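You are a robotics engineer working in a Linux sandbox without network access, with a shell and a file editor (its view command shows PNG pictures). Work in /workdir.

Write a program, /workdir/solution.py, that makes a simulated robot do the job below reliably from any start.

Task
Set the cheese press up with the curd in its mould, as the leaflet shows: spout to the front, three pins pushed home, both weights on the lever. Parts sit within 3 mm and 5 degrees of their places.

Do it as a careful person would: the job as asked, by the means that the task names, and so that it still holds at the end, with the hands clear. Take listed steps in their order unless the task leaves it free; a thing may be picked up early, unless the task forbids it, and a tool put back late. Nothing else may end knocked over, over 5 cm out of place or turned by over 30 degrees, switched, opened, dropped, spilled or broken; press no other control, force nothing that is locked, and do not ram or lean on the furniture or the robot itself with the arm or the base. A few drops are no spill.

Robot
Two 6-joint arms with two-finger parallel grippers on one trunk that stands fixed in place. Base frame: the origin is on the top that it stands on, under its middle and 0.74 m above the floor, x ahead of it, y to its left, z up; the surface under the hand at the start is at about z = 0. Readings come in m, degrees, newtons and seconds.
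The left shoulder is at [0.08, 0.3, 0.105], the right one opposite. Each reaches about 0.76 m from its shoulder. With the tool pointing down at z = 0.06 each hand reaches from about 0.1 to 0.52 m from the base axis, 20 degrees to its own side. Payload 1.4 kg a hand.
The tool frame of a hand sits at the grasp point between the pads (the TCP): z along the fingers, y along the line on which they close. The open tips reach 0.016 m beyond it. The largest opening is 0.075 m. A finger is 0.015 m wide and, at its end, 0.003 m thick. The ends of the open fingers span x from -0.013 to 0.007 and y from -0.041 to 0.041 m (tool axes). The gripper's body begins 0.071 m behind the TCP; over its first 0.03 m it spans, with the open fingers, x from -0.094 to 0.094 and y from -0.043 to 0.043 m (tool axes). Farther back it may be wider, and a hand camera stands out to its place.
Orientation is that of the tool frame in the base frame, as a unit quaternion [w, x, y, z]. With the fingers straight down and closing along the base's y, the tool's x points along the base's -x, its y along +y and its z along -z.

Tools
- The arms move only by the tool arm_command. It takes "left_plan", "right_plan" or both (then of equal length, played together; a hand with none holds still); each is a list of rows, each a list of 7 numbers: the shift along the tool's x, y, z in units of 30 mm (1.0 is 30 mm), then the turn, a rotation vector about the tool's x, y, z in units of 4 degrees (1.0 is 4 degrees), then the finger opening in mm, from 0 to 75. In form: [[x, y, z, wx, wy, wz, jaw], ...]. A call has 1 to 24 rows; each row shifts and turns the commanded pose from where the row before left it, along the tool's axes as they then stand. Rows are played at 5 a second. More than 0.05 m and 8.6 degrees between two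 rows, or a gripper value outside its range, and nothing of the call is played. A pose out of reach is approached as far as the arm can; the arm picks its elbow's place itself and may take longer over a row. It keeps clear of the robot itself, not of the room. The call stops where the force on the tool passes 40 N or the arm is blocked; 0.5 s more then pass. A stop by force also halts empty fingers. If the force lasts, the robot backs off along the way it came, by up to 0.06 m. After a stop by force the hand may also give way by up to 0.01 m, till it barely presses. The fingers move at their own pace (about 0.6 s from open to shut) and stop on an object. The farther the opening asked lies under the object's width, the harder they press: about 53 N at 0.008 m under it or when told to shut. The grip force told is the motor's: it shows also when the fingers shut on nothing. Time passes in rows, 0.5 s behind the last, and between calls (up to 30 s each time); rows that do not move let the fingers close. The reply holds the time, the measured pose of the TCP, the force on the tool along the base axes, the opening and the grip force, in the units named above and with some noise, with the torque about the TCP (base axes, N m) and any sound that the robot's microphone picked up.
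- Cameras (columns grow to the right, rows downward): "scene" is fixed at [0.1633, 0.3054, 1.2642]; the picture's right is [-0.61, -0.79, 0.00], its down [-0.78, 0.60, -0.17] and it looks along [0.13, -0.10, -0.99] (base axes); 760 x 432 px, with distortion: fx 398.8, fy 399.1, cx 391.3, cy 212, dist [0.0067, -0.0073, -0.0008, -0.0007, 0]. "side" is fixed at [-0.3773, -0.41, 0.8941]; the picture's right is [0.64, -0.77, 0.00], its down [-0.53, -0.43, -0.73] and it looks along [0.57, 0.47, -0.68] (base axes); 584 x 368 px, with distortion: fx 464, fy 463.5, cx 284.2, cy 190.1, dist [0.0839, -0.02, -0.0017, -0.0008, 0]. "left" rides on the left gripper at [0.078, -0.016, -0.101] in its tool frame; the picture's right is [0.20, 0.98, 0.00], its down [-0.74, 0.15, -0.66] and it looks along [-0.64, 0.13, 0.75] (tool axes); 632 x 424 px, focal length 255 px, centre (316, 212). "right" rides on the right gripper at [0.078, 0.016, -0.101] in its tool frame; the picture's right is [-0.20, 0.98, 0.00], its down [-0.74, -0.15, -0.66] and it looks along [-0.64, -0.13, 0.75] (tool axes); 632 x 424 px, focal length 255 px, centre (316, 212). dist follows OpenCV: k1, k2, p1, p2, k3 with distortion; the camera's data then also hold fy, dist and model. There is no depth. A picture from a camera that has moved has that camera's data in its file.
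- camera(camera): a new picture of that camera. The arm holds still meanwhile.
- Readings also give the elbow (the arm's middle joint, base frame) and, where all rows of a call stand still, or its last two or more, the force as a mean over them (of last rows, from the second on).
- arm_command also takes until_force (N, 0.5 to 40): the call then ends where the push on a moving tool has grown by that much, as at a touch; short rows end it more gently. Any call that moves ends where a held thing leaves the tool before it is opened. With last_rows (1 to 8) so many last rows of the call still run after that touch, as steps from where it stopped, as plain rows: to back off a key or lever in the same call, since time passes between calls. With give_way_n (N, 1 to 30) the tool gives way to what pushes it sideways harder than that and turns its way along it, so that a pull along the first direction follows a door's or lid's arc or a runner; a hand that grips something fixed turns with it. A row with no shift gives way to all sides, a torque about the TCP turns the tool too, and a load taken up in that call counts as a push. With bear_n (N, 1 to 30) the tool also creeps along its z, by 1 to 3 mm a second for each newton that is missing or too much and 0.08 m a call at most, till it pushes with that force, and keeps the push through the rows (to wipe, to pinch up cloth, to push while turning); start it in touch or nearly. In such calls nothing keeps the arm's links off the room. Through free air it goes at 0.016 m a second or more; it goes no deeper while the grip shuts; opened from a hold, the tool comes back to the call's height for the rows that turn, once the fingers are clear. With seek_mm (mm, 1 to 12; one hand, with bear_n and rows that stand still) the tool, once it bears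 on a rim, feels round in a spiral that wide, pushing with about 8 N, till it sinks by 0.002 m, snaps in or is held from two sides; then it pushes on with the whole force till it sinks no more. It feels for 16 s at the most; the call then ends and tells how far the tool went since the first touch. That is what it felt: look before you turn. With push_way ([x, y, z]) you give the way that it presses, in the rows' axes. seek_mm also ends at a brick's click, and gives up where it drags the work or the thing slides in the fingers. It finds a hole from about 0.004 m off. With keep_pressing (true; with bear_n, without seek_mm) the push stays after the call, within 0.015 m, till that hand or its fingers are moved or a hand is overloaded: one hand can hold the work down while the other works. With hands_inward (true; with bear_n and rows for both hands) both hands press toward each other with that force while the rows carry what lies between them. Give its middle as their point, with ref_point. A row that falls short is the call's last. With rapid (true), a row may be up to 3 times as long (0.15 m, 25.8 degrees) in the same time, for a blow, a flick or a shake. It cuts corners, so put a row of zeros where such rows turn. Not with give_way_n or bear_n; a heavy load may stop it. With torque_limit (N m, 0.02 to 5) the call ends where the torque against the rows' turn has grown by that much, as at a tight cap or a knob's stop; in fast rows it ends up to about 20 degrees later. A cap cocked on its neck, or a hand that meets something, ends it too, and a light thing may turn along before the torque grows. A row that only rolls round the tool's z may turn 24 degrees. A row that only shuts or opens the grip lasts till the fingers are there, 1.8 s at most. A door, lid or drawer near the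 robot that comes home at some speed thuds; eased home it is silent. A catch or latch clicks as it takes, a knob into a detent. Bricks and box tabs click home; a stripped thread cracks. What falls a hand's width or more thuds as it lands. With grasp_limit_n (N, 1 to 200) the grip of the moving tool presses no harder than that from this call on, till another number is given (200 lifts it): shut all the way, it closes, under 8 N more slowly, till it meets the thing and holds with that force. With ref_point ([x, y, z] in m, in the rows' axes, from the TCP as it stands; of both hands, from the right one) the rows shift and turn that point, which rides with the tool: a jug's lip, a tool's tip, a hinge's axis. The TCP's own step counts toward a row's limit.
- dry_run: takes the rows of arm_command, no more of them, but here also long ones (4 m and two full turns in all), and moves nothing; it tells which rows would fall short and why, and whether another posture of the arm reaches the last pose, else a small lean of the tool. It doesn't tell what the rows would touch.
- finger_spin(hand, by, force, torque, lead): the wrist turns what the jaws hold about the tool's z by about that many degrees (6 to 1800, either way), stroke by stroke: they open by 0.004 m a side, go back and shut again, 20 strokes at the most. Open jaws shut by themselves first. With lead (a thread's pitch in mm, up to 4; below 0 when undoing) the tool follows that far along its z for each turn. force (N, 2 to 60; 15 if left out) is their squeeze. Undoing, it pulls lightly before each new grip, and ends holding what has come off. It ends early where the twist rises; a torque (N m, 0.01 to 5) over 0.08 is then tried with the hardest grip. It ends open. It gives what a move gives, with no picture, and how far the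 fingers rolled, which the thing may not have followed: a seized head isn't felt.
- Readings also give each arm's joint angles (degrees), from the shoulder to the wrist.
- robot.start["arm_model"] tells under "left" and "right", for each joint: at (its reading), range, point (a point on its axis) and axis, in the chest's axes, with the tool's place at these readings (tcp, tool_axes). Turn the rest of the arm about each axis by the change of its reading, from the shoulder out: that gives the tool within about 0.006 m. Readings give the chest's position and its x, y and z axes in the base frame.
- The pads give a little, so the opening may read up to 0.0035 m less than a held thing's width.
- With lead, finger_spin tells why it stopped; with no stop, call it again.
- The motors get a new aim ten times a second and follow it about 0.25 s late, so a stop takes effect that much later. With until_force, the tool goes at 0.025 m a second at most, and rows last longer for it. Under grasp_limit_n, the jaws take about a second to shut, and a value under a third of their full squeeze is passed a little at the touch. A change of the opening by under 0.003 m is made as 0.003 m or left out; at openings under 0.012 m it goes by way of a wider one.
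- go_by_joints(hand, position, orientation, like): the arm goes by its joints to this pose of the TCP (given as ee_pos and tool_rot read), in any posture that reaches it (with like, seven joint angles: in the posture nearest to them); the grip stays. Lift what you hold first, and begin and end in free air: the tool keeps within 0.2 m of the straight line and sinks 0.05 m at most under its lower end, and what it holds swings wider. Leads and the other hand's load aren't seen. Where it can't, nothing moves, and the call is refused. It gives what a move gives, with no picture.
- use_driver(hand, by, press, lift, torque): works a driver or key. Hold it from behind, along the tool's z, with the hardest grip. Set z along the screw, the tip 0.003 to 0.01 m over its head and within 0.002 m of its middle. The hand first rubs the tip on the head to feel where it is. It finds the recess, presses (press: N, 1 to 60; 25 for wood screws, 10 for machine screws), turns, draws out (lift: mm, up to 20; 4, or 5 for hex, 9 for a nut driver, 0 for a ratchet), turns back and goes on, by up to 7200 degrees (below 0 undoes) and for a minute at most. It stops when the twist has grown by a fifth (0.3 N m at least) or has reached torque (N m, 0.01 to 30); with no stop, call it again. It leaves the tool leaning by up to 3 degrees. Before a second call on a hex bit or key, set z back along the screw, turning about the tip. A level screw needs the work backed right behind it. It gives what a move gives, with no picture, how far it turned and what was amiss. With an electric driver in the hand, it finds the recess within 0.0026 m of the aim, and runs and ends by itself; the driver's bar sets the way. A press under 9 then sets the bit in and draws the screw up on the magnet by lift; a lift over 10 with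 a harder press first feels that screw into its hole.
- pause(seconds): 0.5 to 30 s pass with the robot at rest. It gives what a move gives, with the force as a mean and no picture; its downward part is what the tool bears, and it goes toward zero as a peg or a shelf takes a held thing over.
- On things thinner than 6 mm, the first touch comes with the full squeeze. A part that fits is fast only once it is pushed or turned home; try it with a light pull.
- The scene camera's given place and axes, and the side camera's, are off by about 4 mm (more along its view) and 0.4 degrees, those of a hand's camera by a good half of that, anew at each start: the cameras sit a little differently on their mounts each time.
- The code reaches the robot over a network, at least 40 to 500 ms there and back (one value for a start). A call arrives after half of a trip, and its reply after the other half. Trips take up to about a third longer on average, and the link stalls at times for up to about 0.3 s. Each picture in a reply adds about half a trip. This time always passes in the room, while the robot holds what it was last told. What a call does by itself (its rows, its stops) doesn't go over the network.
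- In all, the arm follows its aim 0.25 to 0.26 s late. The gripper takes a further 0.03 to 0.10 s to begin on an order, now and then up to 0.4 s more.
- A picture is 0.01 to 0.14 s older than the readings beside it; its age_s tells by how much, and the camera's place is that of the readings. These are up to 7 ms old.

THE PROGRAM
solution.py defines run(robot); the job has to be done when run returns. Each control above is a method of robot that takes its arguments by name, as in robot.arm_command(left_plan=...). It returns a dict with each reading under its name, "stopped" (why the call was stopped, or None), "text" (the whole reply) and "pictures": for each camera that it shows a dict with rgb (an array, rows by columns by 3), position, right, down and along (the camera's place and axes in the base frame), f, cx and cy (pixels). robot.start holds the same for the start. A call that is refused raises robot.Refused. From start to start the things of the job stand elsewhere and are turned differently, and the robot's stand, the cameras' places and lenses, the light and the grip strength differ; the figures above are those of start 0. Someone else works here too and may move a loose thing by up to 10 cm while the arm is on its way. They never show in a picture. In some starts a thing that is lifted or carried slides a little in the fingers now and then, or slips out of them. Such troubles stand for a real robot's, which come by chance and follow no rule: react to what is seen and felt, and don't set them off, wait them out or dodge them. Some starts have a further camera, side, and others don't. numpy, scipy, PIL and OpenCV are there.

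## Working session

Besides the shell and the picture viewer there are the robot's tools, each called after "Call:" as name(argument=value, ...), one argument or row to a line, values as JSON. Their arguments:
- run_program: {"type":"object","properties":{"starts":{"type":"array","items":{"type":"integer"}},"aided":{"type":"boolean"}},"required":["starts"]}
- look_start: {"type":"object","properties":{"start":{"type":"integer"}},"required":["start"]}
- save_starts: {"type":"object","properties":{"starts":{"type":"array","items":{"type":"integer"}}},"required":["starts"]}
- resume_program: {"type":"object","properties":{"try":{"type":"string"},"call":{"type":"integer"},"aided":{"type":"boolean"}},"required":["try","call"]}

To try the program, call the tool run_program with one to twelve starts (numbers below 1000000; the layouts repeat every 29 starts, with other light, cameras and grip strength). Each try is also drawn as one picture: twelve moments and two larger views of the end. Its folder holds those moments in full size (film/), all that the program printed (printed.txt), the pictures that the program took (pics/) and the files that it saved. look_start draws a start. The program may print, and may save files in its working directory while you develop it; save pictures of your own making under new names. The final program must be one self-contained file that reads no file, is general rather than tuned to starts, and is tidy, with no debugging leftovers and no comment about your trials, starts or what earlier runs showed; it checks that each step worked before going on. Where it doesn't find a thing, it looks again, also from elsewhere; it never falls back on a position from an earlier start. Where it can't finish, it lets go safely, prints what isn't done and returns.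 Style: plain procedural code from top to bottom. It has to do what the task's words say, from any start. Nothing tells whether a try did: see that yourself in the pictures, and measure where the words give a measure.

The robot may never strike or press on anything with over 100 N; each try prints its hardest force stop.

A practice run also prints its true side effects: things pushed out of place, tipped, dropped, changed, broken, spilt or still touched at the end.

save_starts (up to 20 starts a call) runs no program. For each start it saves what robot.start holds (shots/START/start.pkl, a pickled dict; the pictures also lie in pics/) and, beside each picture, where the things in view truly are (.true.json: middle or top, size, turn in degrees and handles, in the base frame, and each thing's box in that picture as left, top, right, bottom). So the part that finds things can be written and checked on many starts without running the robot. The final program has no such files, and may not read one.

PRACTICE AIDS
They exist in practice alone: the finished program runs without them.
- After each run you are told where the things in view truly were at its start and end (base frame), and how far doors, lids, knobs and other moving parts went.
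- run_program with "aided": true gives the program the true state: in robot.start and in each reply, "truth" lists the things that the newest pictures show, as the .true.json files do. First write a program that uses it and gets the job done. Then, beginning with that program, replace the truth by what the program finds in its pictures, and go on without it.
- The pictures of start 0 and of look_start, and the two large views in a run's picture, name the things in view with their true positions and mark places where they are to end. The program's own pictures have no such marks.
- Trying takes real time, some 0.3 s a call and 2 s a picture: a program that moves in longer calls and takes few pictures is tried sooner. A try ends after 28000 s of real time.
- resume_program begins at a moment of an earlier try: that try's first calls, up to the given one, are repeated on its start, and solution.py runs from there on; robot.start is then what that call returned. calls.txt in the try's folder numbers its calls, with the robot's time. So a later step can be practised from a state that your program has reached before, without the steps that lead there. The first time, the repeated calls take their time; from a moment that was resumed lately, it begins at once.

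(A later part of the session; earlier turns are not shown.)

```bash
cd /workdir; cat s/g_move.py s/i_grips.py
```

```text
# ---------------------------------------------------------------- moving

class Setback(Exception):
    """A step did not go as meant; the message says how."""


def read_pose(reply, hand):
    w, x, y, z = reply[hand + '_tool_rot']
    return pose(reply[hand + '_ee_pos'], Rotation.from_quat([x, y, z, w]).as_matrix())


def note(job, reply):
    for hand, arm in job['arms'].items():
        arm['q'] = solve_joints(hand, read_pose(reply, hand))
        arm['gap'] = reply[hand + '_finger_gap'] / MM
        arm['force'] = np.array(reply[hand + '_contact_force'])
    job['sound'] = reply.get('sound')
    if 'click' in reply.get('text', '') or 'thud' in reply.get('text', ''): log('SOUND', reply['text'][-150:])
    return reply


def new_arm(start, hand):
    view, T = make_view(start['pictures'][hand]), read_pose(start, hand)
    given = inv(T) @ view['T']
    return {'hand': hand, 'lens': view, 'given mount': given, 'mount': given, 'cal': CAL_MEAN.copy(), 'spread': np.diag(CAL_SIGMA ** 2),
            'shift': np.eye(4), 'sights': [], 'aim': solve_joints(hand, T), 'jaw': 75.0, 'holds': None, 'grip': None}


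def play(job, arm, aims, **options):
    """Moves the motors' aim through these joint angles, one to a row."""
    hand = arm['hand']
    for i in range(0, len(aims), 24):
        T = link_frames(hand, np.vstack([arm['aim'], aims[i:i + 24]]))[6]
        steps = inv(T[:-1]) @ T[1:]
        rows = np.c_[steps[:, :3, 3] / 0.03, np.degrees(rotvec(steps)) / 4, np.full(len(steps), arm['jaw'])]
        reply = note(job, job['robot'].arm_command(**{hand + '_plan': rows.tolist()}, **options))
        if 'out of reach' in reply['text']:
            reply = dict(reply, stopped=reply['stopped'] or 'out of reach')
        arm['aim'] = arm['q'] if reply['stopped'] else aims[i:i + 24][-1]
        if reply['stopped']:
            break
    return reply


def paced(hand, path, step):
    """Rows along a path of joint angles, each moving the tool by about one step at most, gently at both ends."""
    q = np.vstack([np.linspace(a, b, 20, endpoint=False) for a, b in zip(path, path[1:])] + [path[-1]])
    T = link_frames(hand, q)[6]
    steps = inv(T[:-1]) @ T[1:]
    effort = np.maximum(np.linalg.norm(steps[:, :3, 3], axis=1), np.linalg.norm(rotvec(steps), axis=1) * 0.3)
    s = np.r_[0, np.cumsum(effort + 1e-9)]
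    pace = np.r_[0.4, np.ones(int(s[-1] / step)), 0.5, 0.2]
    marks = np.cumsum(pace) / pace.sum() * s[-1]
    return np.stack([np.interp(marks, s, q[:, j]) for j in range(6)], -1)


def travel(job, arm, goal):
    """Goes to these joint readings by a free way. Tight stretches are taken slowly and in pieces, each from the readings."""
    for margin in (28 * MM, 20 * MM, 13 * MM):
        path = route(job, arm, goal, margin)
        if path is not None:
            break
    else:
        raise Setback('no free way for the %s arm' % arm['hand'])
    rows = paced(arm['hand'], path, 0.012)
    tight = clearance(arm, rows, *surroundings(job, arm)) < 21 * MM
    log('travel', arm['hand'], margin * 1e3, len(path), len(rows), tight.sum())
    while len(rows):
        n = 4 if tight[:3].any() else np.argmax(np.r_[tight, True, True][1:]) + 1
        n = len(rows) if len(rows) < n + 3 else n
        arm['aim'] = arm['q']
        reply = play(job, arm, paced(arm['hand'], np.vstack([arm['q'], rows[:n]]), 0.014 if tight[:3].any() or gentle(arm) else 0.03))
        if reply['stopped']:
            raise Setback('the %s arm was stopped: %s' % (arm['hand'], reply['stopped']))
        if np.abs(arm['q'] - rows[n - 1]).max() > 8:
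            raise Setback('the %s arm has not kept to its way' % arm['hand'])
        rows, tight = rows[n:], tight[n:]
    arm['shift'] = np.eye(4)


def line_to(arm, T):
    now = tool(arm)
    q = joints_for(arm, np.array([nudged(now, offset(T, now) * s) for s in np.linspace(0, 1, 7)]))
    if joint_room(q).min() < -1.5:
        raise Setback('out of the %s arm\'s reach' % arm['hand'])
    return q


def glide(job, arm, T, step=0.015, **options):
    """Moves the tool straight to T."""
    q = line_to(arm, T)
    return play(job, arm, paced(arm['hand'], q + arm['aim'] - q[0], step), **options)


def set_jaw(job, arm, mm, **options):
    arm['jaw'] = float(np.clip(mm, 0, 75))
    return play(job, arm, np.array([arm['aim']] * 2), **options)


# ---------------------------------------------------------------- looking with the hand cameras

def arm_solids(arm, whole=True):
    """What an arm hides from a camera: its fingers and gripper and, for any camera but its own, all the rest."""
    F = true_frames(arm, arm['q'])
    parts = [(6, finger_shape(arm['gap']))] + whole * [(k, box(*size, ANY)) for k, size in LINK_BOXES]
    return [planes @ inv(F[k]) for k, form in parts for planes in form['solids']]


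def placed(job, arm, view):
    view.update(T=tool(arm) @ mount(arm), arms=arm_solids(arm, False) + arm_solids(other(job, arm)))
    return view


def hand_view(job, arm):
    view = make_view(job['robot'].camera(camera=arm['hand'])['pictures'][arm['hand']])
    arm['q'] = solve_joints(arm['hand'], view['T'] @ inv(arm['given mount']))
    return placed(job, arm, view)


def seat_camera(arm, view):
    """Corrects the camera's place on the gripper by where the fingers show."""
    view = dict(view, T=arm['given mount'], arms=[])
    fit = align([view], finger_shape(arm['gap']), [], view['T'][:3, 3], loose(2.2, 0.22), (16, 7, 4, 3))
    if fit['share'] > 0.8:
        arm['mount'] = inv(fit['move']) @ arm['given mount']
    return fit['share'] > 0.8


def pose_of(job, thing):
    return next((tool(arm) @ arm['grip'] for arm in job['arms'].values() if arm['holds'] is thing), thing['T'])


def shape_of(job, thing):
    form = KINDS[thing['kind']]['shape']
    for arm in job['arms'].values():
        if arm['holds'] is thing and thing['kind'] == 'curd':
            form = squashed(form, arm['grip'][1, :3], min(arm['gap'] / arm['width'], 1))
    return shifted(form, pose_of(job, thing))


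def solids(job, without):
    return [planes for thing in job['things'] if thing is not without and thing['T'] is not None for planes in shape_of(job, thing)['solids']]


def sight(job, arm, view, least=0.6, lasting=True):
    """Calibrates the arm by how the press shows in its picture; while the arm pushes, only for the moment."""
    about, press = tool(arm)[:3, 3], job['press']
    _, J = camera_slopes(arm, arm['q'], about)
    basis = np.linalg.cholesky(J @ arm['spread'] @ J.T + loose(0.8, 0.2) ** 2)
    doubt = 255 * (np.linalg.norm(basis[3:]) + np.linalg.norm(basis[:3]) / 0.2)
    reaches = (50, 20, 8, 4, 3) if doubt > 10 else (16, 7, 4, 3) if doubt > 4.5 else (7, 4, 3)
    fit = align([view], shape_of(job, press), solids(job, press), about, basis, reaches)
    if fit['share'] < 0.75:
        wider = align([view], shape_of(job, press), solids(job, press), about, 2.5 * basis, (reaches[0] + 12,) + reaches)
        fit, basis = (wider, 2.5 * basis) if wider['share'] > fit['share'] + 0.08 else (fit, basis)
    log('sight', arm['hand'], fit['share'], fit['count'], doubt, offset(fit['move'] @ pose(about), pose(about)) * SHOW)
    if fit['share'] < least or fit['count'] < 40:
        return False
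    seen = inv(fit['move']) @ view['T']
    if lasting:
        arm['sights'].append((arm['q'], seen, about, inv(basis).T @ (fit['info'] - np.eye(6)) @ inv(basis) / 3))
        recalibrate(arm)
    arm['shift'] = seen @ inv(tool(arm) @ mount(arm)) @ arm['shift']
    placed(job, arm, view)
    return True


def viewpoints(job, arm, spots, nearest, farthest, avoid=()):
    """Joint readings, well above the table, from which the hand's camera has most of these spots in view: first squarely, then askance."""
    rng, found = np.random.default_rng(0), []
    blocks = obstacles(job) + arm_blocks(other(job, arm)) + block(-2000, 2000, -2000, 2000, 0, 70)['blocks'] + list(avoid)
    for rolled, panned, lowered, margin in ((70, 18, -8, 33 * MM), (130, 44, 8, 28 * MM), (130, 44, 8, 28 * MM)):
        bearing, slant, roll, pan, tilt, distance = rng.uniform((0, 92, -rolled, -panned, -33, nearest), (360, 165, rolled, panned, lowered, farthest), (30000, 6)).T
        camera = pose(spots.mean(0)) @ rz(bearing) @ rx(slant) @ pose(np.outer(distance, -UP)) @ rz(roll) @ ry(pan) @ rx(tilt)
        q = joints_for(arm, camera @ inv(mount(arm)))
        Y = np.einsum('nmi,nij->nmj', spots - camera[:, None, :3, 3], camera[:, :3, :3])
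        shown = (np.abs(Y[..., 0]) < 1.1 * Y[..., 2]) & (Y[..., 1] > -0.75 * Y[..., 2]) & (Y[..., 1] < 0.2 * Y[..., 2])
        q = q[(joint_room(q) > 5) & (shown.mean(1) > 0.6)][:2000]
        found += list(q[clearance(arm, q, 75, blocks) > margin])
        if len(found) > 100:
            break
    return np.reshape(found, (-1, 6))


def insight(view, form, blockers, about):
    """What a look from this view would tell of a shape's pose near a point. Distance along the view is never seen well."""
    e = visible_edges(view, view['T'], form, blockers + view['arms'])
    J, ray = np.c_[e['slope'], np.cross(e['X'] - about, e['slope'])] @ loose(1.5, 1.2), np.r_[unit(about - view['T'][:3, 3]), 0, 0, 0]
    return inv(inv(J.T @ J / 3 + 1e-3 * np.eye(6)) + np.outer(ray, ray))


def view_from(job, arm, subjects, spot, avoid=()):
    """Takes the hand to where its camera best adds to what the other one shows of these things at a spot. Tells whether it got there."""
    q, rated, mate = viewpoints(job, arm, spot[None], 0.12, 0.4, avoid)[:120], [], other(job, arm)
    forms = [(shape_of(job, subject), solids(job, subject)) for subject in subjects]
    known = [np.eye(6) + 0.3 * insight(placed(job, mate, dict(mate['lens'])), *form, spot) * bool(mate['holds']) for form in forms]
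    for joints in q:
        view = placed(job, dict(arm, q=joints), dict(arm['lens']))
        rated.append(sum(np.trace(inv(before + insight(view, *form, spot))) for form, before in zip(forms, known)) + np.abs(joints - arm['q']).max() / 600)
    for best in np.argsort(rated)[:4]:
        if route(job, arm, q[best], 20 * MM) is not None:
            log('view from', arm['hand'], len(q), rated[best])
            travel(job, arm, q[best])
            return True
    return False


def calibrate(job, arm):
    """Sights the press from several sides, each time from where the arm is least sure of itself."""
    press = job['press']['T']
    spots = place(press, MM * np.array([(x, y, 20) for x in (-67, 67) for y in (-120, 0, 120)] + [(0, y, z) for y in (POST_Y, -POST_Y) for z in (80, 150)]))
    q, sights = viewpoints(job, arm, spots, 0.17, 0.33), 0
    for _ in range(min(len(q), 12)):
        J = camera_slopes(arm, q, np.tile(place(press, (0, 0, 0.1)), (len(q), 1)))[1] / np.diag(loose(0.7, 0.15))[:, None]
        gain = np.linalg.slogdet(np.eye(6) + J @ arm['spread'] @ np.swapaxes(J, 1, 2))[1]
        best = np.argmax(gain * (sights > 0) - np.abs(q - arm['q']).max(1) / 150)
        travel(job, arm, q[best])
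        q = np.delete(q, best, 0)
        view = hand_view(job, arm)
        if arm['mount'] is arm['given mount'] and seat_camera(arm, view):
            placed(job, arm, view)
        sights += sight(job, arm, view, 0.75)
        if sights == 7:
            break
    if sights < 3:
        raise Setback('the %s hand does not make out the press' % arm['hand'])


def home_in(job, arm, T, within=0.5 * MM, tries=5):
    """Glides to T and corrects what the joints' friction leaves."""
    for _ in range(tries):
        reply = glide(job, arm, T)
        distance, angle = apart(tool(arm), T)
        if reply['stopped'] or (distance < within and angle < within * 600):
            break
    return reply


def sight_part(job, arm, view, part):
    """Corrects the arm for the moment by how a seated part shows in its picture."""
    about = tool(arm)[:3, 3]
    fit = align([view], shape_of(job, part), solids(job, part), about, loose(1.5, 0.15), (5, 3))
    if fit['share'] > 0.5:
        arm['shift'] = inv(fit['move']) @ arm['shift']
        placed(job, arm, view)


def measure(job, thing, views, basis, reaches, about=None, T=None):
    """Fits a thing's pose to the views, from where it was last seen or from T; gives the fit and that pose."""
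    now = pose_of(job, thing)
    T = now if T is None else T
    fit = align(views, shifted(shape_of(job, thing), T @ inv(now)), solids(job, thing), T[:3, 3] if about is None else about, basis, reaches)
    return fit, turn_to_spout(job, thing, views, fit['move'] @ T) if thing['kind'] == 'tray' else fit['move'] @ T


def turn_to_spout(job, tray, views, T):
    """The tray is round but for its spout. This turns its pose until that fits too."""
    blockers = solids(job, tray) + shifted(KINDS['tray']['shape'], T)['solids']
    fit = align(views, shifted(SPOUT, T), blockers, T[:3, 3], np.radians(4) * np.r_[0, 0, 0, T[:3, 2]][:, None], (16, 7, 4))
    return fit['move'] @ T if fit['share'] * min(fit['count'] / 16, 1) > 0.4 else T


# ---------------------------------------------------------------- choosing grips

def opening(width):
    return np.minimum(np.maximum(width + 14, 18), 75)


def hand_balls(arm, G, jaw):
    """The balls of the hand alone, with the tool at G."""
    q = np.array([0.0, 0, 90, 60, 90, 0])
    P, r = arm_balls(arm, q, jaw)
    keep = np.r_[:len(r) - LINKS, len(r) - 4:len(r)]
    return place(G @ inv(true_frames(arm, q)[6]), P[keep]), r[keep]


def own_grips(arm, sort):
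    """Which of a sort's grips keep the hand off the thing itself."""
    K = KINDS[sort]
    fits = np.zeros(len(K['grips']), bool)
    for width in np.unique(K['widths']):
        same = K['widths'] == width
        d = distances(*hand_balls(arm, K['grips'][same], opening(width)), K['shape']['blocks'])
        fits[same] = (d[:, FINGERS:].min(1) > 4 * MM) & ((d[:, :FINGERS].min(1) > 2 * MM) | (width < 5))
    return np.flatnonzero(fits)


def seat_of(job, step):
    """Where the step's part belongs, by the latest look at what it sits on."""
    return (job['parts'][step['onto']] if step['onto'] else job['press'])['T'] @ step['seat']


def along(job, step, mm):
    """The part's pose so far before its seat."""
    base = (job['parts'][step['onto']] if step['onto'] else job['press'])['T']
    lift = {'lever': 2.5, 'pin': 0.4}.get(step['kind'], 0)
    return base @ pose((np.multiply.outer(mm, step['way']) + lift * UP) * MM) @ step['seat']


def nearest_turn(job, step, P):
    turns = KINDS[step['kind']]['turns']
    return turns[np.argmax(np.einsum('ij,nij->n', P[:3, :3], (seat_of(job, step) @ turns)[:, :3, :3]))]


def off_way(job, step, P):
    """How far (mm) a part at P is before its seat, and how far its farthest point is off the way there."""
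    K, seat = KINDS[step['kind']], along(job, step, 0) @ nearest_turn(job, step, P)
    way = unit(along(job, step, 1)[:3, 3] - seat[:3, 3])
    points = K['balls'][:, :3] * (UP if len(K['turns']) > 2 else 1)
    errors = (place(P, points) - place(seat, points)) / MM
    return (P[:3, 3] - seat[:3, 3]) @ way / MM, np.linalg.norm(errors - np.outer(errors @ way, way), axis=1).max()


def on_its_way(job, step, P):
    """Whether a part at P is already in its seat or in the way to it."""
    depth, aside = off_way(job, step, P)
    return bool(-8 < depth < hover(step) + 3 and aside < 16)


def hover(step):
    return step['entries'][0] + (14 if step['kind'] == 'lever' else 7)


def nest(job, step):
    """The mould, for a part that goes into it: the fingers are kept off that by how they grip."""
    return [job['parts']['mould']] if step['onto'] == 'mould' else []


def placing_ease(job, arm, thing, step, G, widths):
    """For each turn of the part at its seat and each grip, the ease of setting it there."""
    path = along(job, step, np.linspace(step['stop'], hover(step), 4))
    T = path @ (KINDS[step['kind']]['turns'][:, None] @ G)[:, :, None]
    return ease(arm, T, opening(widths), obstacles(job, [thing] + nest(job, step)))


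def approach(thing, T, airborne=False):
    """Tool poses from the grip T back to where the fingers are clear of the thing: upward, or in the air backward."""
    if airborne:
        return T[..., None, :, :] @ pose(np.outer((0, 0.025, 0.055), -UP))
    return pose(np.outer((0, 0.025, 0.055), UP)) @ T[..., None, :, :]


def grip_table(job, thing, step):
    """For each arm: the grips it can use, their ease at the seat, and their best turn and ease where the thing lies."""
    K, table = KINDS[step['kind']], {}
    for hand, arm in job['arms'].items():
        g = own_grips(arm, step['kind'])
        there = placing_ease(job, arm, thing, step, K['grips'][g], K['widths'][g]).max(0)
        G = K['turns'][:, None] @ K['grips'][g]
        blocks = obstacles(job, [thing] + nest(job, step) * on_its_way(job, step, thing['T']))
        here = ease(arm, approach(thing, thing['T'] @ G), opening(K['widths'][g]), blocks)
        table[hand] = {'G': G, 'width': K['widths'][g], 'cost': K['costs'][g], 'there': there, 'here': here.max(0), 'turn': here.argmax(0)}
    return table


def good_grips(options, most=24):
    """The grips that serve best at the seat, in each of the thing's turns."""
    worth = options['there'] - 0.5 * options['cost']
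    best = [g for g in np.argsort(-worth)[:max(most // len(options['G']), 3) * 3:1] if options['there'][g] > 0.15]
    turns = len(options['G'])
    return options['G'][:, best].reshape(-1, 4, 4), np.tile(options['width'][best], turns), np.tile(worth[best], turns)


def free_spots(job, arm, thing, G, width):
    """Poses on the bare table for a thing that is held by G, and the ease of laying it there."""
    K, rng = KINDS[thing['kind']], np.random.default_rng(2)
    X = pose(rng.uniform((0.14, -0.42, 0), (0.52, 0.42, 0), (2500, 3)) + job['press']['T'][:3, 3] * (0, 1, 0)) @ rz(rng.uniform(0, 360, 2500)) @ K['rests'][0]
    blocks = obstacles(job, [thing])
    X = X[distances(place(X, K['balls'][:, :3]), K['balls'][:, 3], blocks).min(1) > 22 * MM][:500]
    return X, ease(arm, approach(thing, X @ G), opening(width), blocks)


def table_stop(job, arm, thing, G, width, table):
    """A free spot where a thing held by G can be laid down and taken up again for its seat."""
    X, first = free_spots(job, arm, thing, G, width)
    best, blocks = {'worth': -1}, obstacles(job, [thing])
    for i in np.argsort(0.3 * np.linalg.norm(X[:, :3, 3] - thing['T'][:3, 3], axis=1) - first)[:60]:
        for hand, options in table.items():
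            G2, widths, worth = good_grips(options)
            if len(G2) and first[i] > best['worth']:
                second = np.minimum(ease(job['arms'][hand], approach(thing, X[i] @ G2), opening(widths), blocks), worth)
                best = max(best, {'worth': min(first[i], second.max()), 'T': X[i], 'taker': None}, key=lambda b: b['worth'])
        if best['worth'] > 0.7:
            break
    return best


def air_stop(job, arm, thing, G, width, table):
    """A pose in the air where the other hand can take a thing held by G for its seat."""
    taker, rng = other(job, arm), np.random.default_rng(3)
    G2, widths, worth = good_grips(table[taker['hand']])
    X = pose(rng.uniform((0.2, -0.15, 0.12), (0.5, 0.15, 0.34), (1500, 3))) @ rz(rng.uniform(0, 360, 1500)) @ ry(rng.uniform(-50, 50, 1500))
    K, blocks = KINDS[thing['kind']], obstacles(job, [thing])
    X = X[distances(place(X, K['balls'][:, :3]), K['balls'][:, 3], blocks).min(1) >= 35 * MM]
    first = ease(arm, approach(thing, X @ G, True), opening(width), blocks)
    X, first = X[first > 0.5], first[first > 0.5]
    P, r = hand_balls(arm, G, opening(width))
    best = {'worth': -1}
    for g in np.argsort(-worth) if len(X) else ():
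        P2, r2 = hand_balls(taker, G2[g], opening(widths[g]))
        between = (np.linalg.norm(P[:, None] - P2, axis=2) - r[:, None] - r2).min()
        bound = min(worth[g], (between - 30 * MM) / (30 * MM))
        if bound <= max(best['worth'], 0):
            continue
        second = np.minimum(ease(taker, approach(thing, X @ G2[g], True), opening(widths[g]), blocks), first)
        for i in np.argsort(-second)[:8]:
            if min(second[i], bound) > max(best['worth'], 0):
                (A, a), (B, b) = (arm_balls(who, joints_for(who, X[i] @ grip), 40) for who, grip in ((arm, G), (taker, G2[g])))
                between = (np.linalg.norm(A[:, None] - B, axis=2) - a[:, None] - b).min()
                found = {'worth': min(second[i], bound, (between - 30 * MM) / (30 * MM)), 'T': X[i], 'taker': taker, 'G': G2[g], 'width': widths[g]}
                best = max(best, found, key=lambda b: b['worth'])
    return best


def best_stop(job, arm, thing, G, width, table):
    """Where a thing that is held by G should change its grip."""
    stop = table_stop(job, arm, thing, G, width, table)
    if stop['worth'] < 0.35 and thing['kind'] in ('beam', 'lever'):
        stop = max(stop, air_stop(job, arm, thing, G, width, table), key=lambda s: s['worth'])
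    return stop


def choose_grip(job, thing, step):
    """The arm and grip to take a thing with: for its seat if that is easy enough, else for a stop on the way."""
    table, choices = grip_table(job, thing, step), []
    for hand, o in table.items():
        for g in np.flatnonzero(o['here'] > 0):
            choices.append({'arm': job['arms'][hand], 'G': o['G'][o['turn'][g], g], 'width': o['width'][g], 'lift': o['here'][g] - 0.5 * o['cost'][g],
                            'direct': min(o['here'][g], o['there'][g]), 'worth': min(o['here'][g], o['there'][g]) * 0.8 + 0.1 * (o['here'][g] + o['there'][g]) - 0.5 * o['cost'][g]})
    if not choices:
        raise Setback('no grip on the ' + thing['kind'])
    direct = max(choices, key=lambda c: c['worth'] + 9 * (c['direct'] > 0.3) + 9 * (c['direct'] > 0))
    if direct['direct'] > 0.3:
        return direct
    best, order = dict(direct, worth=direct['direct'] + 0.15 * (direct['direct'] > 0)), sorted(choices, key=lambda c: -c['lift'])
    for choice in order[:2] + order[2:120:9]:
        if choice['lift'] > best['worth']:
            stop = best_stop(job, choice['arm'], thing, choice['G'], choice['width'], table)
            best = max(best, dict(choice, worth=min(stop['worth'], choice['lift']), stop=stop), key=lambda c: c['worth'])
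        if best['worth'] > 0.55:
            break
    return best if best['worth'] > 0 else order[0]
```

```bash
cd /workdir; cat s/j_hands.py s/m_run.py
```

```text
# ---------------------------------------------------------------- taking, passing on and letting go

PARK = np.array([-110.0, -10, 100, 60, 90, 0])


def parked(arm):
    return np.abs(arm['q'] - PARK).max() < 5


def park(job, arm):
    if not parked(arm):
        travel(job, arm, PARK)


def in_tool_axes(arm, basis):
    return np.kron(np.eye(2), tool(arm)[:3, :3]) @ basis


def look_in_hand(job, arm, views, wide=False):
    """Measures how the held thing sits in the fingers. It is taken to sit as before unless the pictures show that it slid."""
    thing, T = arm['holds'], tool(arm)
    if arm['gap'] < arm['shut'] - 4 or arm['gap'] < 0.4:
        raise Setback('the %s has slipped out of the fingers' % thing['kind'])
    fit, P = measure(job, thing, views, in_tool_axes(arm, loose((1.2, 0.6, 1.2), (0.7, 0.7, 0.7))), (7, 4, 3), T[:3, 3], T @ arm['anchor'])
    if len(views) > 1:
        arm['anchor'] = inv(T) @ P
    if wide or fit['share'] < 0.75:
        slid, Q = measure(job, thing, views, in_tool_axes(arm, loose((5, 1, 5), (2.5, 7, 2.5))), (30, 12, 5, 3), T[:3, 3])
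        if slid['count'] > 1.15 * fit['count'] + 6:
            fit, P, arm['anchor'] = slid, Q, inv(T) @ Q
    log('in hand', fit['share'], fit['count'], arm['gap'], offset(inv(T) @ P @ inv(arm['grip']), np.eye(4)) * SHOW, verr(thing, P))
    for view in views: snap(job, view, [(thing, P)])
    if fit['share'] < (0.4 if wide else 0.25) and fit['visible'] > 45:
        raise Setback('the %s is not in the fingers as it was taken' % thing['kind'])
    arm['grip'] = inv(T) @ P


def withdraw(job, arm):
    """Draws the open fingers off what they held: straight if that is easy, else by whatever small move gains most room."""
    for _ in range(3):
        T, rng = tool(arm), np.random.default_rng(4)
        ways = unit(np.vstack([UP, -T[:3, 2], UP - T[:3, 2], rng.normal(size=(300, 3))]))
        turns = np.radians(7) * rng.normal(size=ways.shape) * (np.arange(len(ways)) > 60)[:, None]
        paths = np.array([[nudged(T, share * np.r_[0.035 * way, turn]) for share in (0.1, 0.3, 0.6, 1)] for way, turn in zip(ways, turns)])
        q = joints_for(arm, paths)
        room = clearance(arm, np.nan_to_num(q), arm['gap'], obstacles(job) + arm_blocks(other(job, arm)))
        worth = (np.minimum(room, 22 * MM) + 4 * np.minimum(room - 6 * MM, 0)).sum(1) + 6 * MM * (np.arange(len(ways)) < 3)
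        able = np.flatnonzero(joint_room(q).min(1) > min(joint_room(arm['q'][None])[0] - 0.5, 1))
        if not len(able):
            return
        best = able[np.argmax(worth[able])]
        log('withdraw', best, room[best] * 1e3)
        glide(job, arm, paths[best, -1], 0.008)
        if room[best, -1] > 18 * MM:
            return


def let_go(job, arm):
    thing = arm['holds']
    thing['T'] = pose_of(job, thing)
    set_jaw(job, arm, arm['gap'] + 3)
    set_jaw(job, arm, opening(arm['width']))
    arm['holds'] = None
    if other(job, arm)['holds'] is not thing:
        thing['state'] = 'loose'
    withdraw(job, arm)


def take(job, arm, thing, G, width, view, airborne=False):
    """From the start of its approach, closes the hand on a thing."""
    basis = loose(2, 1.5) if airborne else loose((2, 2, 1.5), (0.3, 0.3, 1.5))
    path = approach(thing, thing['T'] @ G, airborne)
    glide(job, arm, path[2])
    near = nudged(path[0], offset(path[1], path[0]) * 0.2)
    if glide(job, arm, near, until_force=9)['stopped']:
        glide(job, arm, path[2])
        raise Setback('the fingers met something on the way to the ' + thing['kind'])
    fit, T = measure(job, thing, [view, hand_view(job, arm)], basis, (7, 4, 3))
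    log('near', fit['share'], fit['count'], offset(T, thing['T']) * SHOW, verr(thing, T))
    if fit['share'] < 0.5:
        glide(job, arm, path[2])
        raise Setback('the %s is no longer where it was seen' % thing['kind'])
    thing['T'] = T
    home_in(job, arm, T @ G, 0.8 * MM, 3)
    grip = inv(tool(arm)) @ T
    reply = set_jaw(job, arm, 0, grasp_limit_n=KINDS[thing['kind']]['squeeze'])
    if KINDS[thing['kind']]['squeeze'] < 10:
        reply = note(job, job['robot'].pause(seconds=1.5))
    log('shut', arm['gap'], reply[arm['hand'] + '_finger_force'], offset(tool(arm), T @ G) * SHOW)
    if not width - 4.5 - 8 * (thing['kind'] == 'curd') < arm['gap'] < width + 3.5 or arm['gap'] < 0.4:
        set_jaw(job, arm, opening(width))
        withdraw(job, arm)
        raise Setback('the fingers did not close on the %s as meant' % thing['kind'])
    centred = inv(G)
    centred[[0, 2], 3] += place(grip @ G, np.zeros(3))[[0, 2]]
    arm.update(holds=thing, grip=centred, anchor=centred, width=width, shut=arm['gap'])
    thing['state'] = 'held'


def fetch(job, thing, step):
    """Picks a loose thing up; gives the arm that holds it."""
    for _ in range(4):
        choice = choose_grip(job, thing, step)
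        arm, G, planned = choice['arm'], choice['G'], thing['T']
        log('grip', thing['kind'], arm['hand'], choice['worth'], 'stop' in choice, np.degrees(np.arccos(-G[2, 2])), G[:3, 3] * 1e3)
        park(job, other(job, arm))
        arm['jaw'] = opening(choice['width'])
        travel(job, arm, joints_for(arm, approach(thing, planned @ G)[2]))
        view = hand_view(job, arm)
        relocate(job, thing, view)
        distance, angle = apart(thing['T'], planned)
        if distance < 12 * MM and angle < 7:
            break
    else:
        raise Setback('the %s keeps moving' % thing['kind'])
    take(job, arm, thing, G, choice['width'], view)
    if not on_its_way(job, step, thing['T']):
        glide(job, arm, at(0, 0, 45) @ tool(arm))
    look_in_hand(job, arm, [hand_view(job, arm)], True)
    return arm


def lay_down(job, arm, T):
    """Sets the held thing down on the table at T."""
    park(job, other(job, arm))
    travel(job, arm, joints_for(arm, at(0, 0, 35) @ T @ inv(arm['grip'])))
    look_in_hand(job, arm, [hand_view(job, arm)])
    home_in(job, arm, at(0, 0, 5) @ T @ inv(arm['grip']), 1 * MM, 2)
    glide(job, arm, at(0, 0, -1) @ T @ inv(arm['grip']), 0.002, until_force=5)
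    thing = arm['holds']
    let_go(job, arm)
    thing['T'] = T


def put_aside(job, arm):
    X, worth = free_spots(job, arm, arm['holds'], inv(arm['grip']), arm['width'])
    if not len(X) or worth.max() <= 0:
        raise Setback('there is no room to lay the %s down' % arm['holds']['kind'])
    lay_down(job, arm, X[np.argmax(worth - 0.3 * np.linalg.norm(X[:, :3, 3] - tool(arm)[:3, 3], axis=1))])


def hand_over(job, arm, stop):
    """The other hand takes the held thing in the air; gives that arm."""
    thing, taker = arm['holds'], stop['taker']
    park(job, taker)
    travel(job, arm, joints_for(arm, stop['T'] @ inv(arm['grip'])))
    look_in_hand(job, arm, [hand_view(job, arm)])
    thing['T'] = pose_of(job, thing)
    taker['jaw'] = opening(stop['width']) + 8
    travel(job, taker, joints_for(taker, approach(thing, thing['T'] @ stop['G'], True)[2]))
    view = hand_view(job, taker)
    fit, thing['T'] = measure(job, thing, [view], loose(4, 1.5), (16, 7, 4, 3))
    if fit['share'] < 0.5:
        raise Setback('the %s hand does not see the %s that it is to take over' % (taker['hand'], thing['kind']))
    arm['grip'] = inv(tool(arm)) @ thing['T']
    take(job, taker, thing, stop['G'], stop['width'], view, True)
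    let_go(job, arm)
    park(job, arm)
    look_in_hand(job, taker, [hand_view(job, taker)], True)
    return taker


def seat_turn(job, arm, step):
    """The ease with which the arm can set the part it holds, and the part's best turn for that."""
    there = placing_ease(job, arm, arm['holds'], step, inv(arm['grip'])[None], arm['width'])[:, 0]
    return there.max(), KINDS[step['kind']]['turns'][np.argmax(there)]


def bring(job, thing, step):
    """Gets a thing into a hand that can set it in its seat; gives that arm."""
    arm = next((arm for arm in job['arms'].values() if arm['holds'] is thing), None)
    for _ in range(4):
        arm = arm or fetch(job, thing, step)
        there = seat_turn(job, arm, step)[0]
        if there > 0.2 or on_its_way(job, step, pose_of(job, thing)):
            return arm
        stop = best_stop(job, arm, thing, inv(arm['grip']), arm['width'], grip_table(job, thing, step))
        log('stop', there, stop['worth'], stop.get('taker') is not None)
        if there > 0 and there + 0.15 > stop['worth']:
            return arm
        if stop['worth'] <= 0:
            break
        arm = hand_over(job, arm, stop) if stop['taker'] else lay_down(job, arm, stop['T'])
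    raise Setback('no arm can bring the %s to its seat' % thing['kind'])


# ---------------------------------------------------------------- the job

THINGS = ('press', 'leaflet', 'tray', 'beam', 'lever', 'follower', 'weight', 'weight', 'pin', 'pin', 'pin', 'mould', 'curd', 'plunger', 'plunger stand', 'curd stand')


def new_job(robot):
    things = [{'kind': sort, 'T': None, 'upset': False, 'state': 'fixed' if sort in ('press', 'leaflet') else 'loose'} for sort in THINGS]
    job = {'robot': robot, 'arms': {hand: new_arm(robot.start, hand) for hand in SIDE}, 'things': things, 'press': things[0], 'parts': {}, 'ghosts': [],
           'cameras': [name for name in ('scene', 'side') if name in robot.start['pictures']],
           'fixtures': block(-70, 30, -50, 50, 0, 900, 50)['blocks'] + block(790, 900, -2000, 2000, 0, 2000)['blocks']}
    note(job, robot.start)
    return job


def get_bearings(job):
    """Finds the press, moves the arms out of the cameras' way, finds the parts and calibrates the arms."""
    start = job['robot'].start['pictures']
    for name in job['cameras']:
        for thing in job['things'][:2]:
            if thing['T'] is None:
                thing['T'] = search(job, thing, fixed_view(job, start[name]))
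    unknown = block(-2000, 2000, -2000, 2000, 0, 70)['blocks']
    job['fixtures'] += unknown
    for hand, arm in job['arms'].items():
        view = placed(job, arm, make_view(start[hand]))
        seat_camera(arm, view)
        if job['press']['T'] is not None:
            sight(job, arm, placed(job, arm, view), 0.7)
        park(job, arm)
    job['fixtures'].pop()
    survey(job)
    if job['press']['T'] is None:
        raise Setback('the press is nowhere to be seen')
    for arm in job['arms'].values():
        calibrate(job, arm)
        park(job, arm)


def next_part(job, step):
    """The thing to use for a step: one that is in a hand or on its way already, else the one that is easiest to take."""
    things = [thing for thing in job['things'] if thing['kind'] == step['kind'] and thing['state'] != 'set']
    for thing in things:
        if thing['state'] == 'held' or (thing['T'] is not None and on_its_way(job, step, thing['T'])):
            return thing
    for effort in range(4):
        if effort == 1 or any(thing['upset'] and thing['T'] is None for thing in things):
            clear_view(job)
        if effort == 2:
            job['ghosts'].clear()
            things[0]['upset'] = True
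        if effort == 3:
            look_around(job, things[0])
        else:
            survey(job)
        found = [thing for thing in things if thing['T'] is not None]
        if found:
            return found[0] if len(found) == 1 else max(found, key=lambda thing: grip_worth(job, thing, step))


def grip_worth(job, thing, step):
    try:
        choice = choose_grip(job, thing, step)
    except Setback:
        return -9
    return choice['worth'] - 0.3 * ('stop' in choice)


def clear_view(job):
    for arm in job['arms'].values():
        if not arm['holds']:
            park(job, arm)


def check_hands(job):
    """Finds out whether the hands still hold their things. Gives the thing that has been lost, if any."""
    note(job, job['robot'].pause(seconds=1.5))
    lost = None
    for arm in job['arms'].values():
        if arm['holds']:
            try:
                look_in_hand(job, arm, [hand_view(job, arm)], True)
            except Setback:
                if arm['gap'] < 0.5 * arm['shut'] + 1.5:
                    lost, arm['holds'] = arm['holds'], None
                    lost.update(T=None, state='loose', upset=True, near=tool(arm)[:3, 3])
                    set_jaw(job, arm, 20)
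                    withdraw(job, arm)
    return lost


def look_at_place(job, step, thing):
    """Looks from a good side at a part's seat; gives the pose at which the part is there, or None."""
    thing['T'] = seat_of(job, step)
    spot = place(thing['T'], MM * np.array(MEETS.get(step['kind'], (0, 0, 0))))
    for arm in sorted(job['arms'].values(), key=lambda arm: -SIDE[arm['hand']] * spot[1]):
        park(job, other(job, arm))
        if view_from(job, arm, [thing, job['parts'].get(step['onto'], job['press'])], spot):
            return find_in_seat(job, step, thing, [arm])


def settle(job, step, thing, T, allowance):
    """Notes where a part was seen after it left the hand, and tells whether it is in its seat."""
    thing['T'] = T
    if T is None or not np.all(np.array(misfit(job, step, T)) < np.array([2.5, 2] if step['kind'] == 'mould' else [2.5, 4]) * allowance):
        return False
    thing['state'] = 'set'
    job['parts'][step['name']] = thing
    if step['kind'] != 'lever':
        seat = seat_of(job, step)
        thing['T'] = seat @ rz(np.degrees(rotvec(inv(seat) @ T)[2]) * (step['kind'] == 'tray'))
    return True


def is_seated(job, step, thing, arms, allowance=1.0):
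    """Checks a part with the hands' cameras from where they are and, in doubt, again from the best side."""
    if arms and settle(job, step, thing, find_in_seat(job, step, thing, arms), allowance):
        return True
    return settle(job, step, thing, look_at_place(job, step, thing), allowance)


def give_back(job, step):
    """Lays down what the hands hold."""
    for arm in job['arms'].values():
        if arm['holds']:
            back_out(job, arm, step)
            put_aside(job, arm)


def do_step(job, step):
    """Does one step of the leaflet, and after a setback tries again from what it then finds. Gives the arms that look on."""
    for attempt in range(7):
        allowance = 1 + 0.12 * attempt
        try:
            lost = check_hands(job) if attempt else None
            if lost and np.linalg.norm(lost['near'] - seat_of(job, step)[:3, 3]) < 0.2 and is_seated(job, step, lost, [], allowance):
                return []
            if attempt in (2, 5):
                give_back(job, step)
            thing = next_part(job, step)
            arms = set_part(job, bring(job, thing, step), step)
            if is_seated(job, step, thing, arms, allowance):
                return [arm for arm in arms if not parked(arm)]
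            raise Setback('the %s is not in its seat' % step['name'])
        except Setback as setback:
            print('%s, try %d: %s' % (step['name'], attempt + 1, setback))
            log('SETBACK', setback)
    raise Setback('the %s could not be set' % step['name'])


def keep_seated(job, step, arms):
    """Sets the part of an earlier step again if it has come out of its seat."""
    thing = job['parts'].pop(step['name'])
    thing['state'] = 'loose'
    if not is_seated(job, step, thing, arms):
        print('The %s has come out of its seat.' % step['name'])
        do_step(job, step)


def clear_hands(job, step):
    """Lays down what the hands still hold and takes them away from the press."""
    for attempt in range(4):
        try:
            check_hands(job)
            give_back(job, step)
            for arm in list(job['arms'].values())[::1 - 2 * (attempt % 2)]:
                park(job, arm)
            return
        except Setback as setback:
            print('While clearing the hands: %s' % setback)


def run(robot):
    job, step = new_job(Spy(robot)), LEAFLET[0]
    try:
        get_bearings(job)
        for step in LEAFLET:
            log('=====', step['name']); keep(job, step)
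            arms = do_step(job, step)
            if step['onto'] == 'mould':
                keep_seated(job, LEAFLET[1], arms)
    except Setback as setback:
        print('Stopped: %s.' % setback)
    clear_hands(job, step)
    left = [step['name'] for step in LEAFLET if step['name'] not in job['parts']]
    print('Not done: %s.' % ', '.join(left) if left else 'The cheese press is set up.')
```

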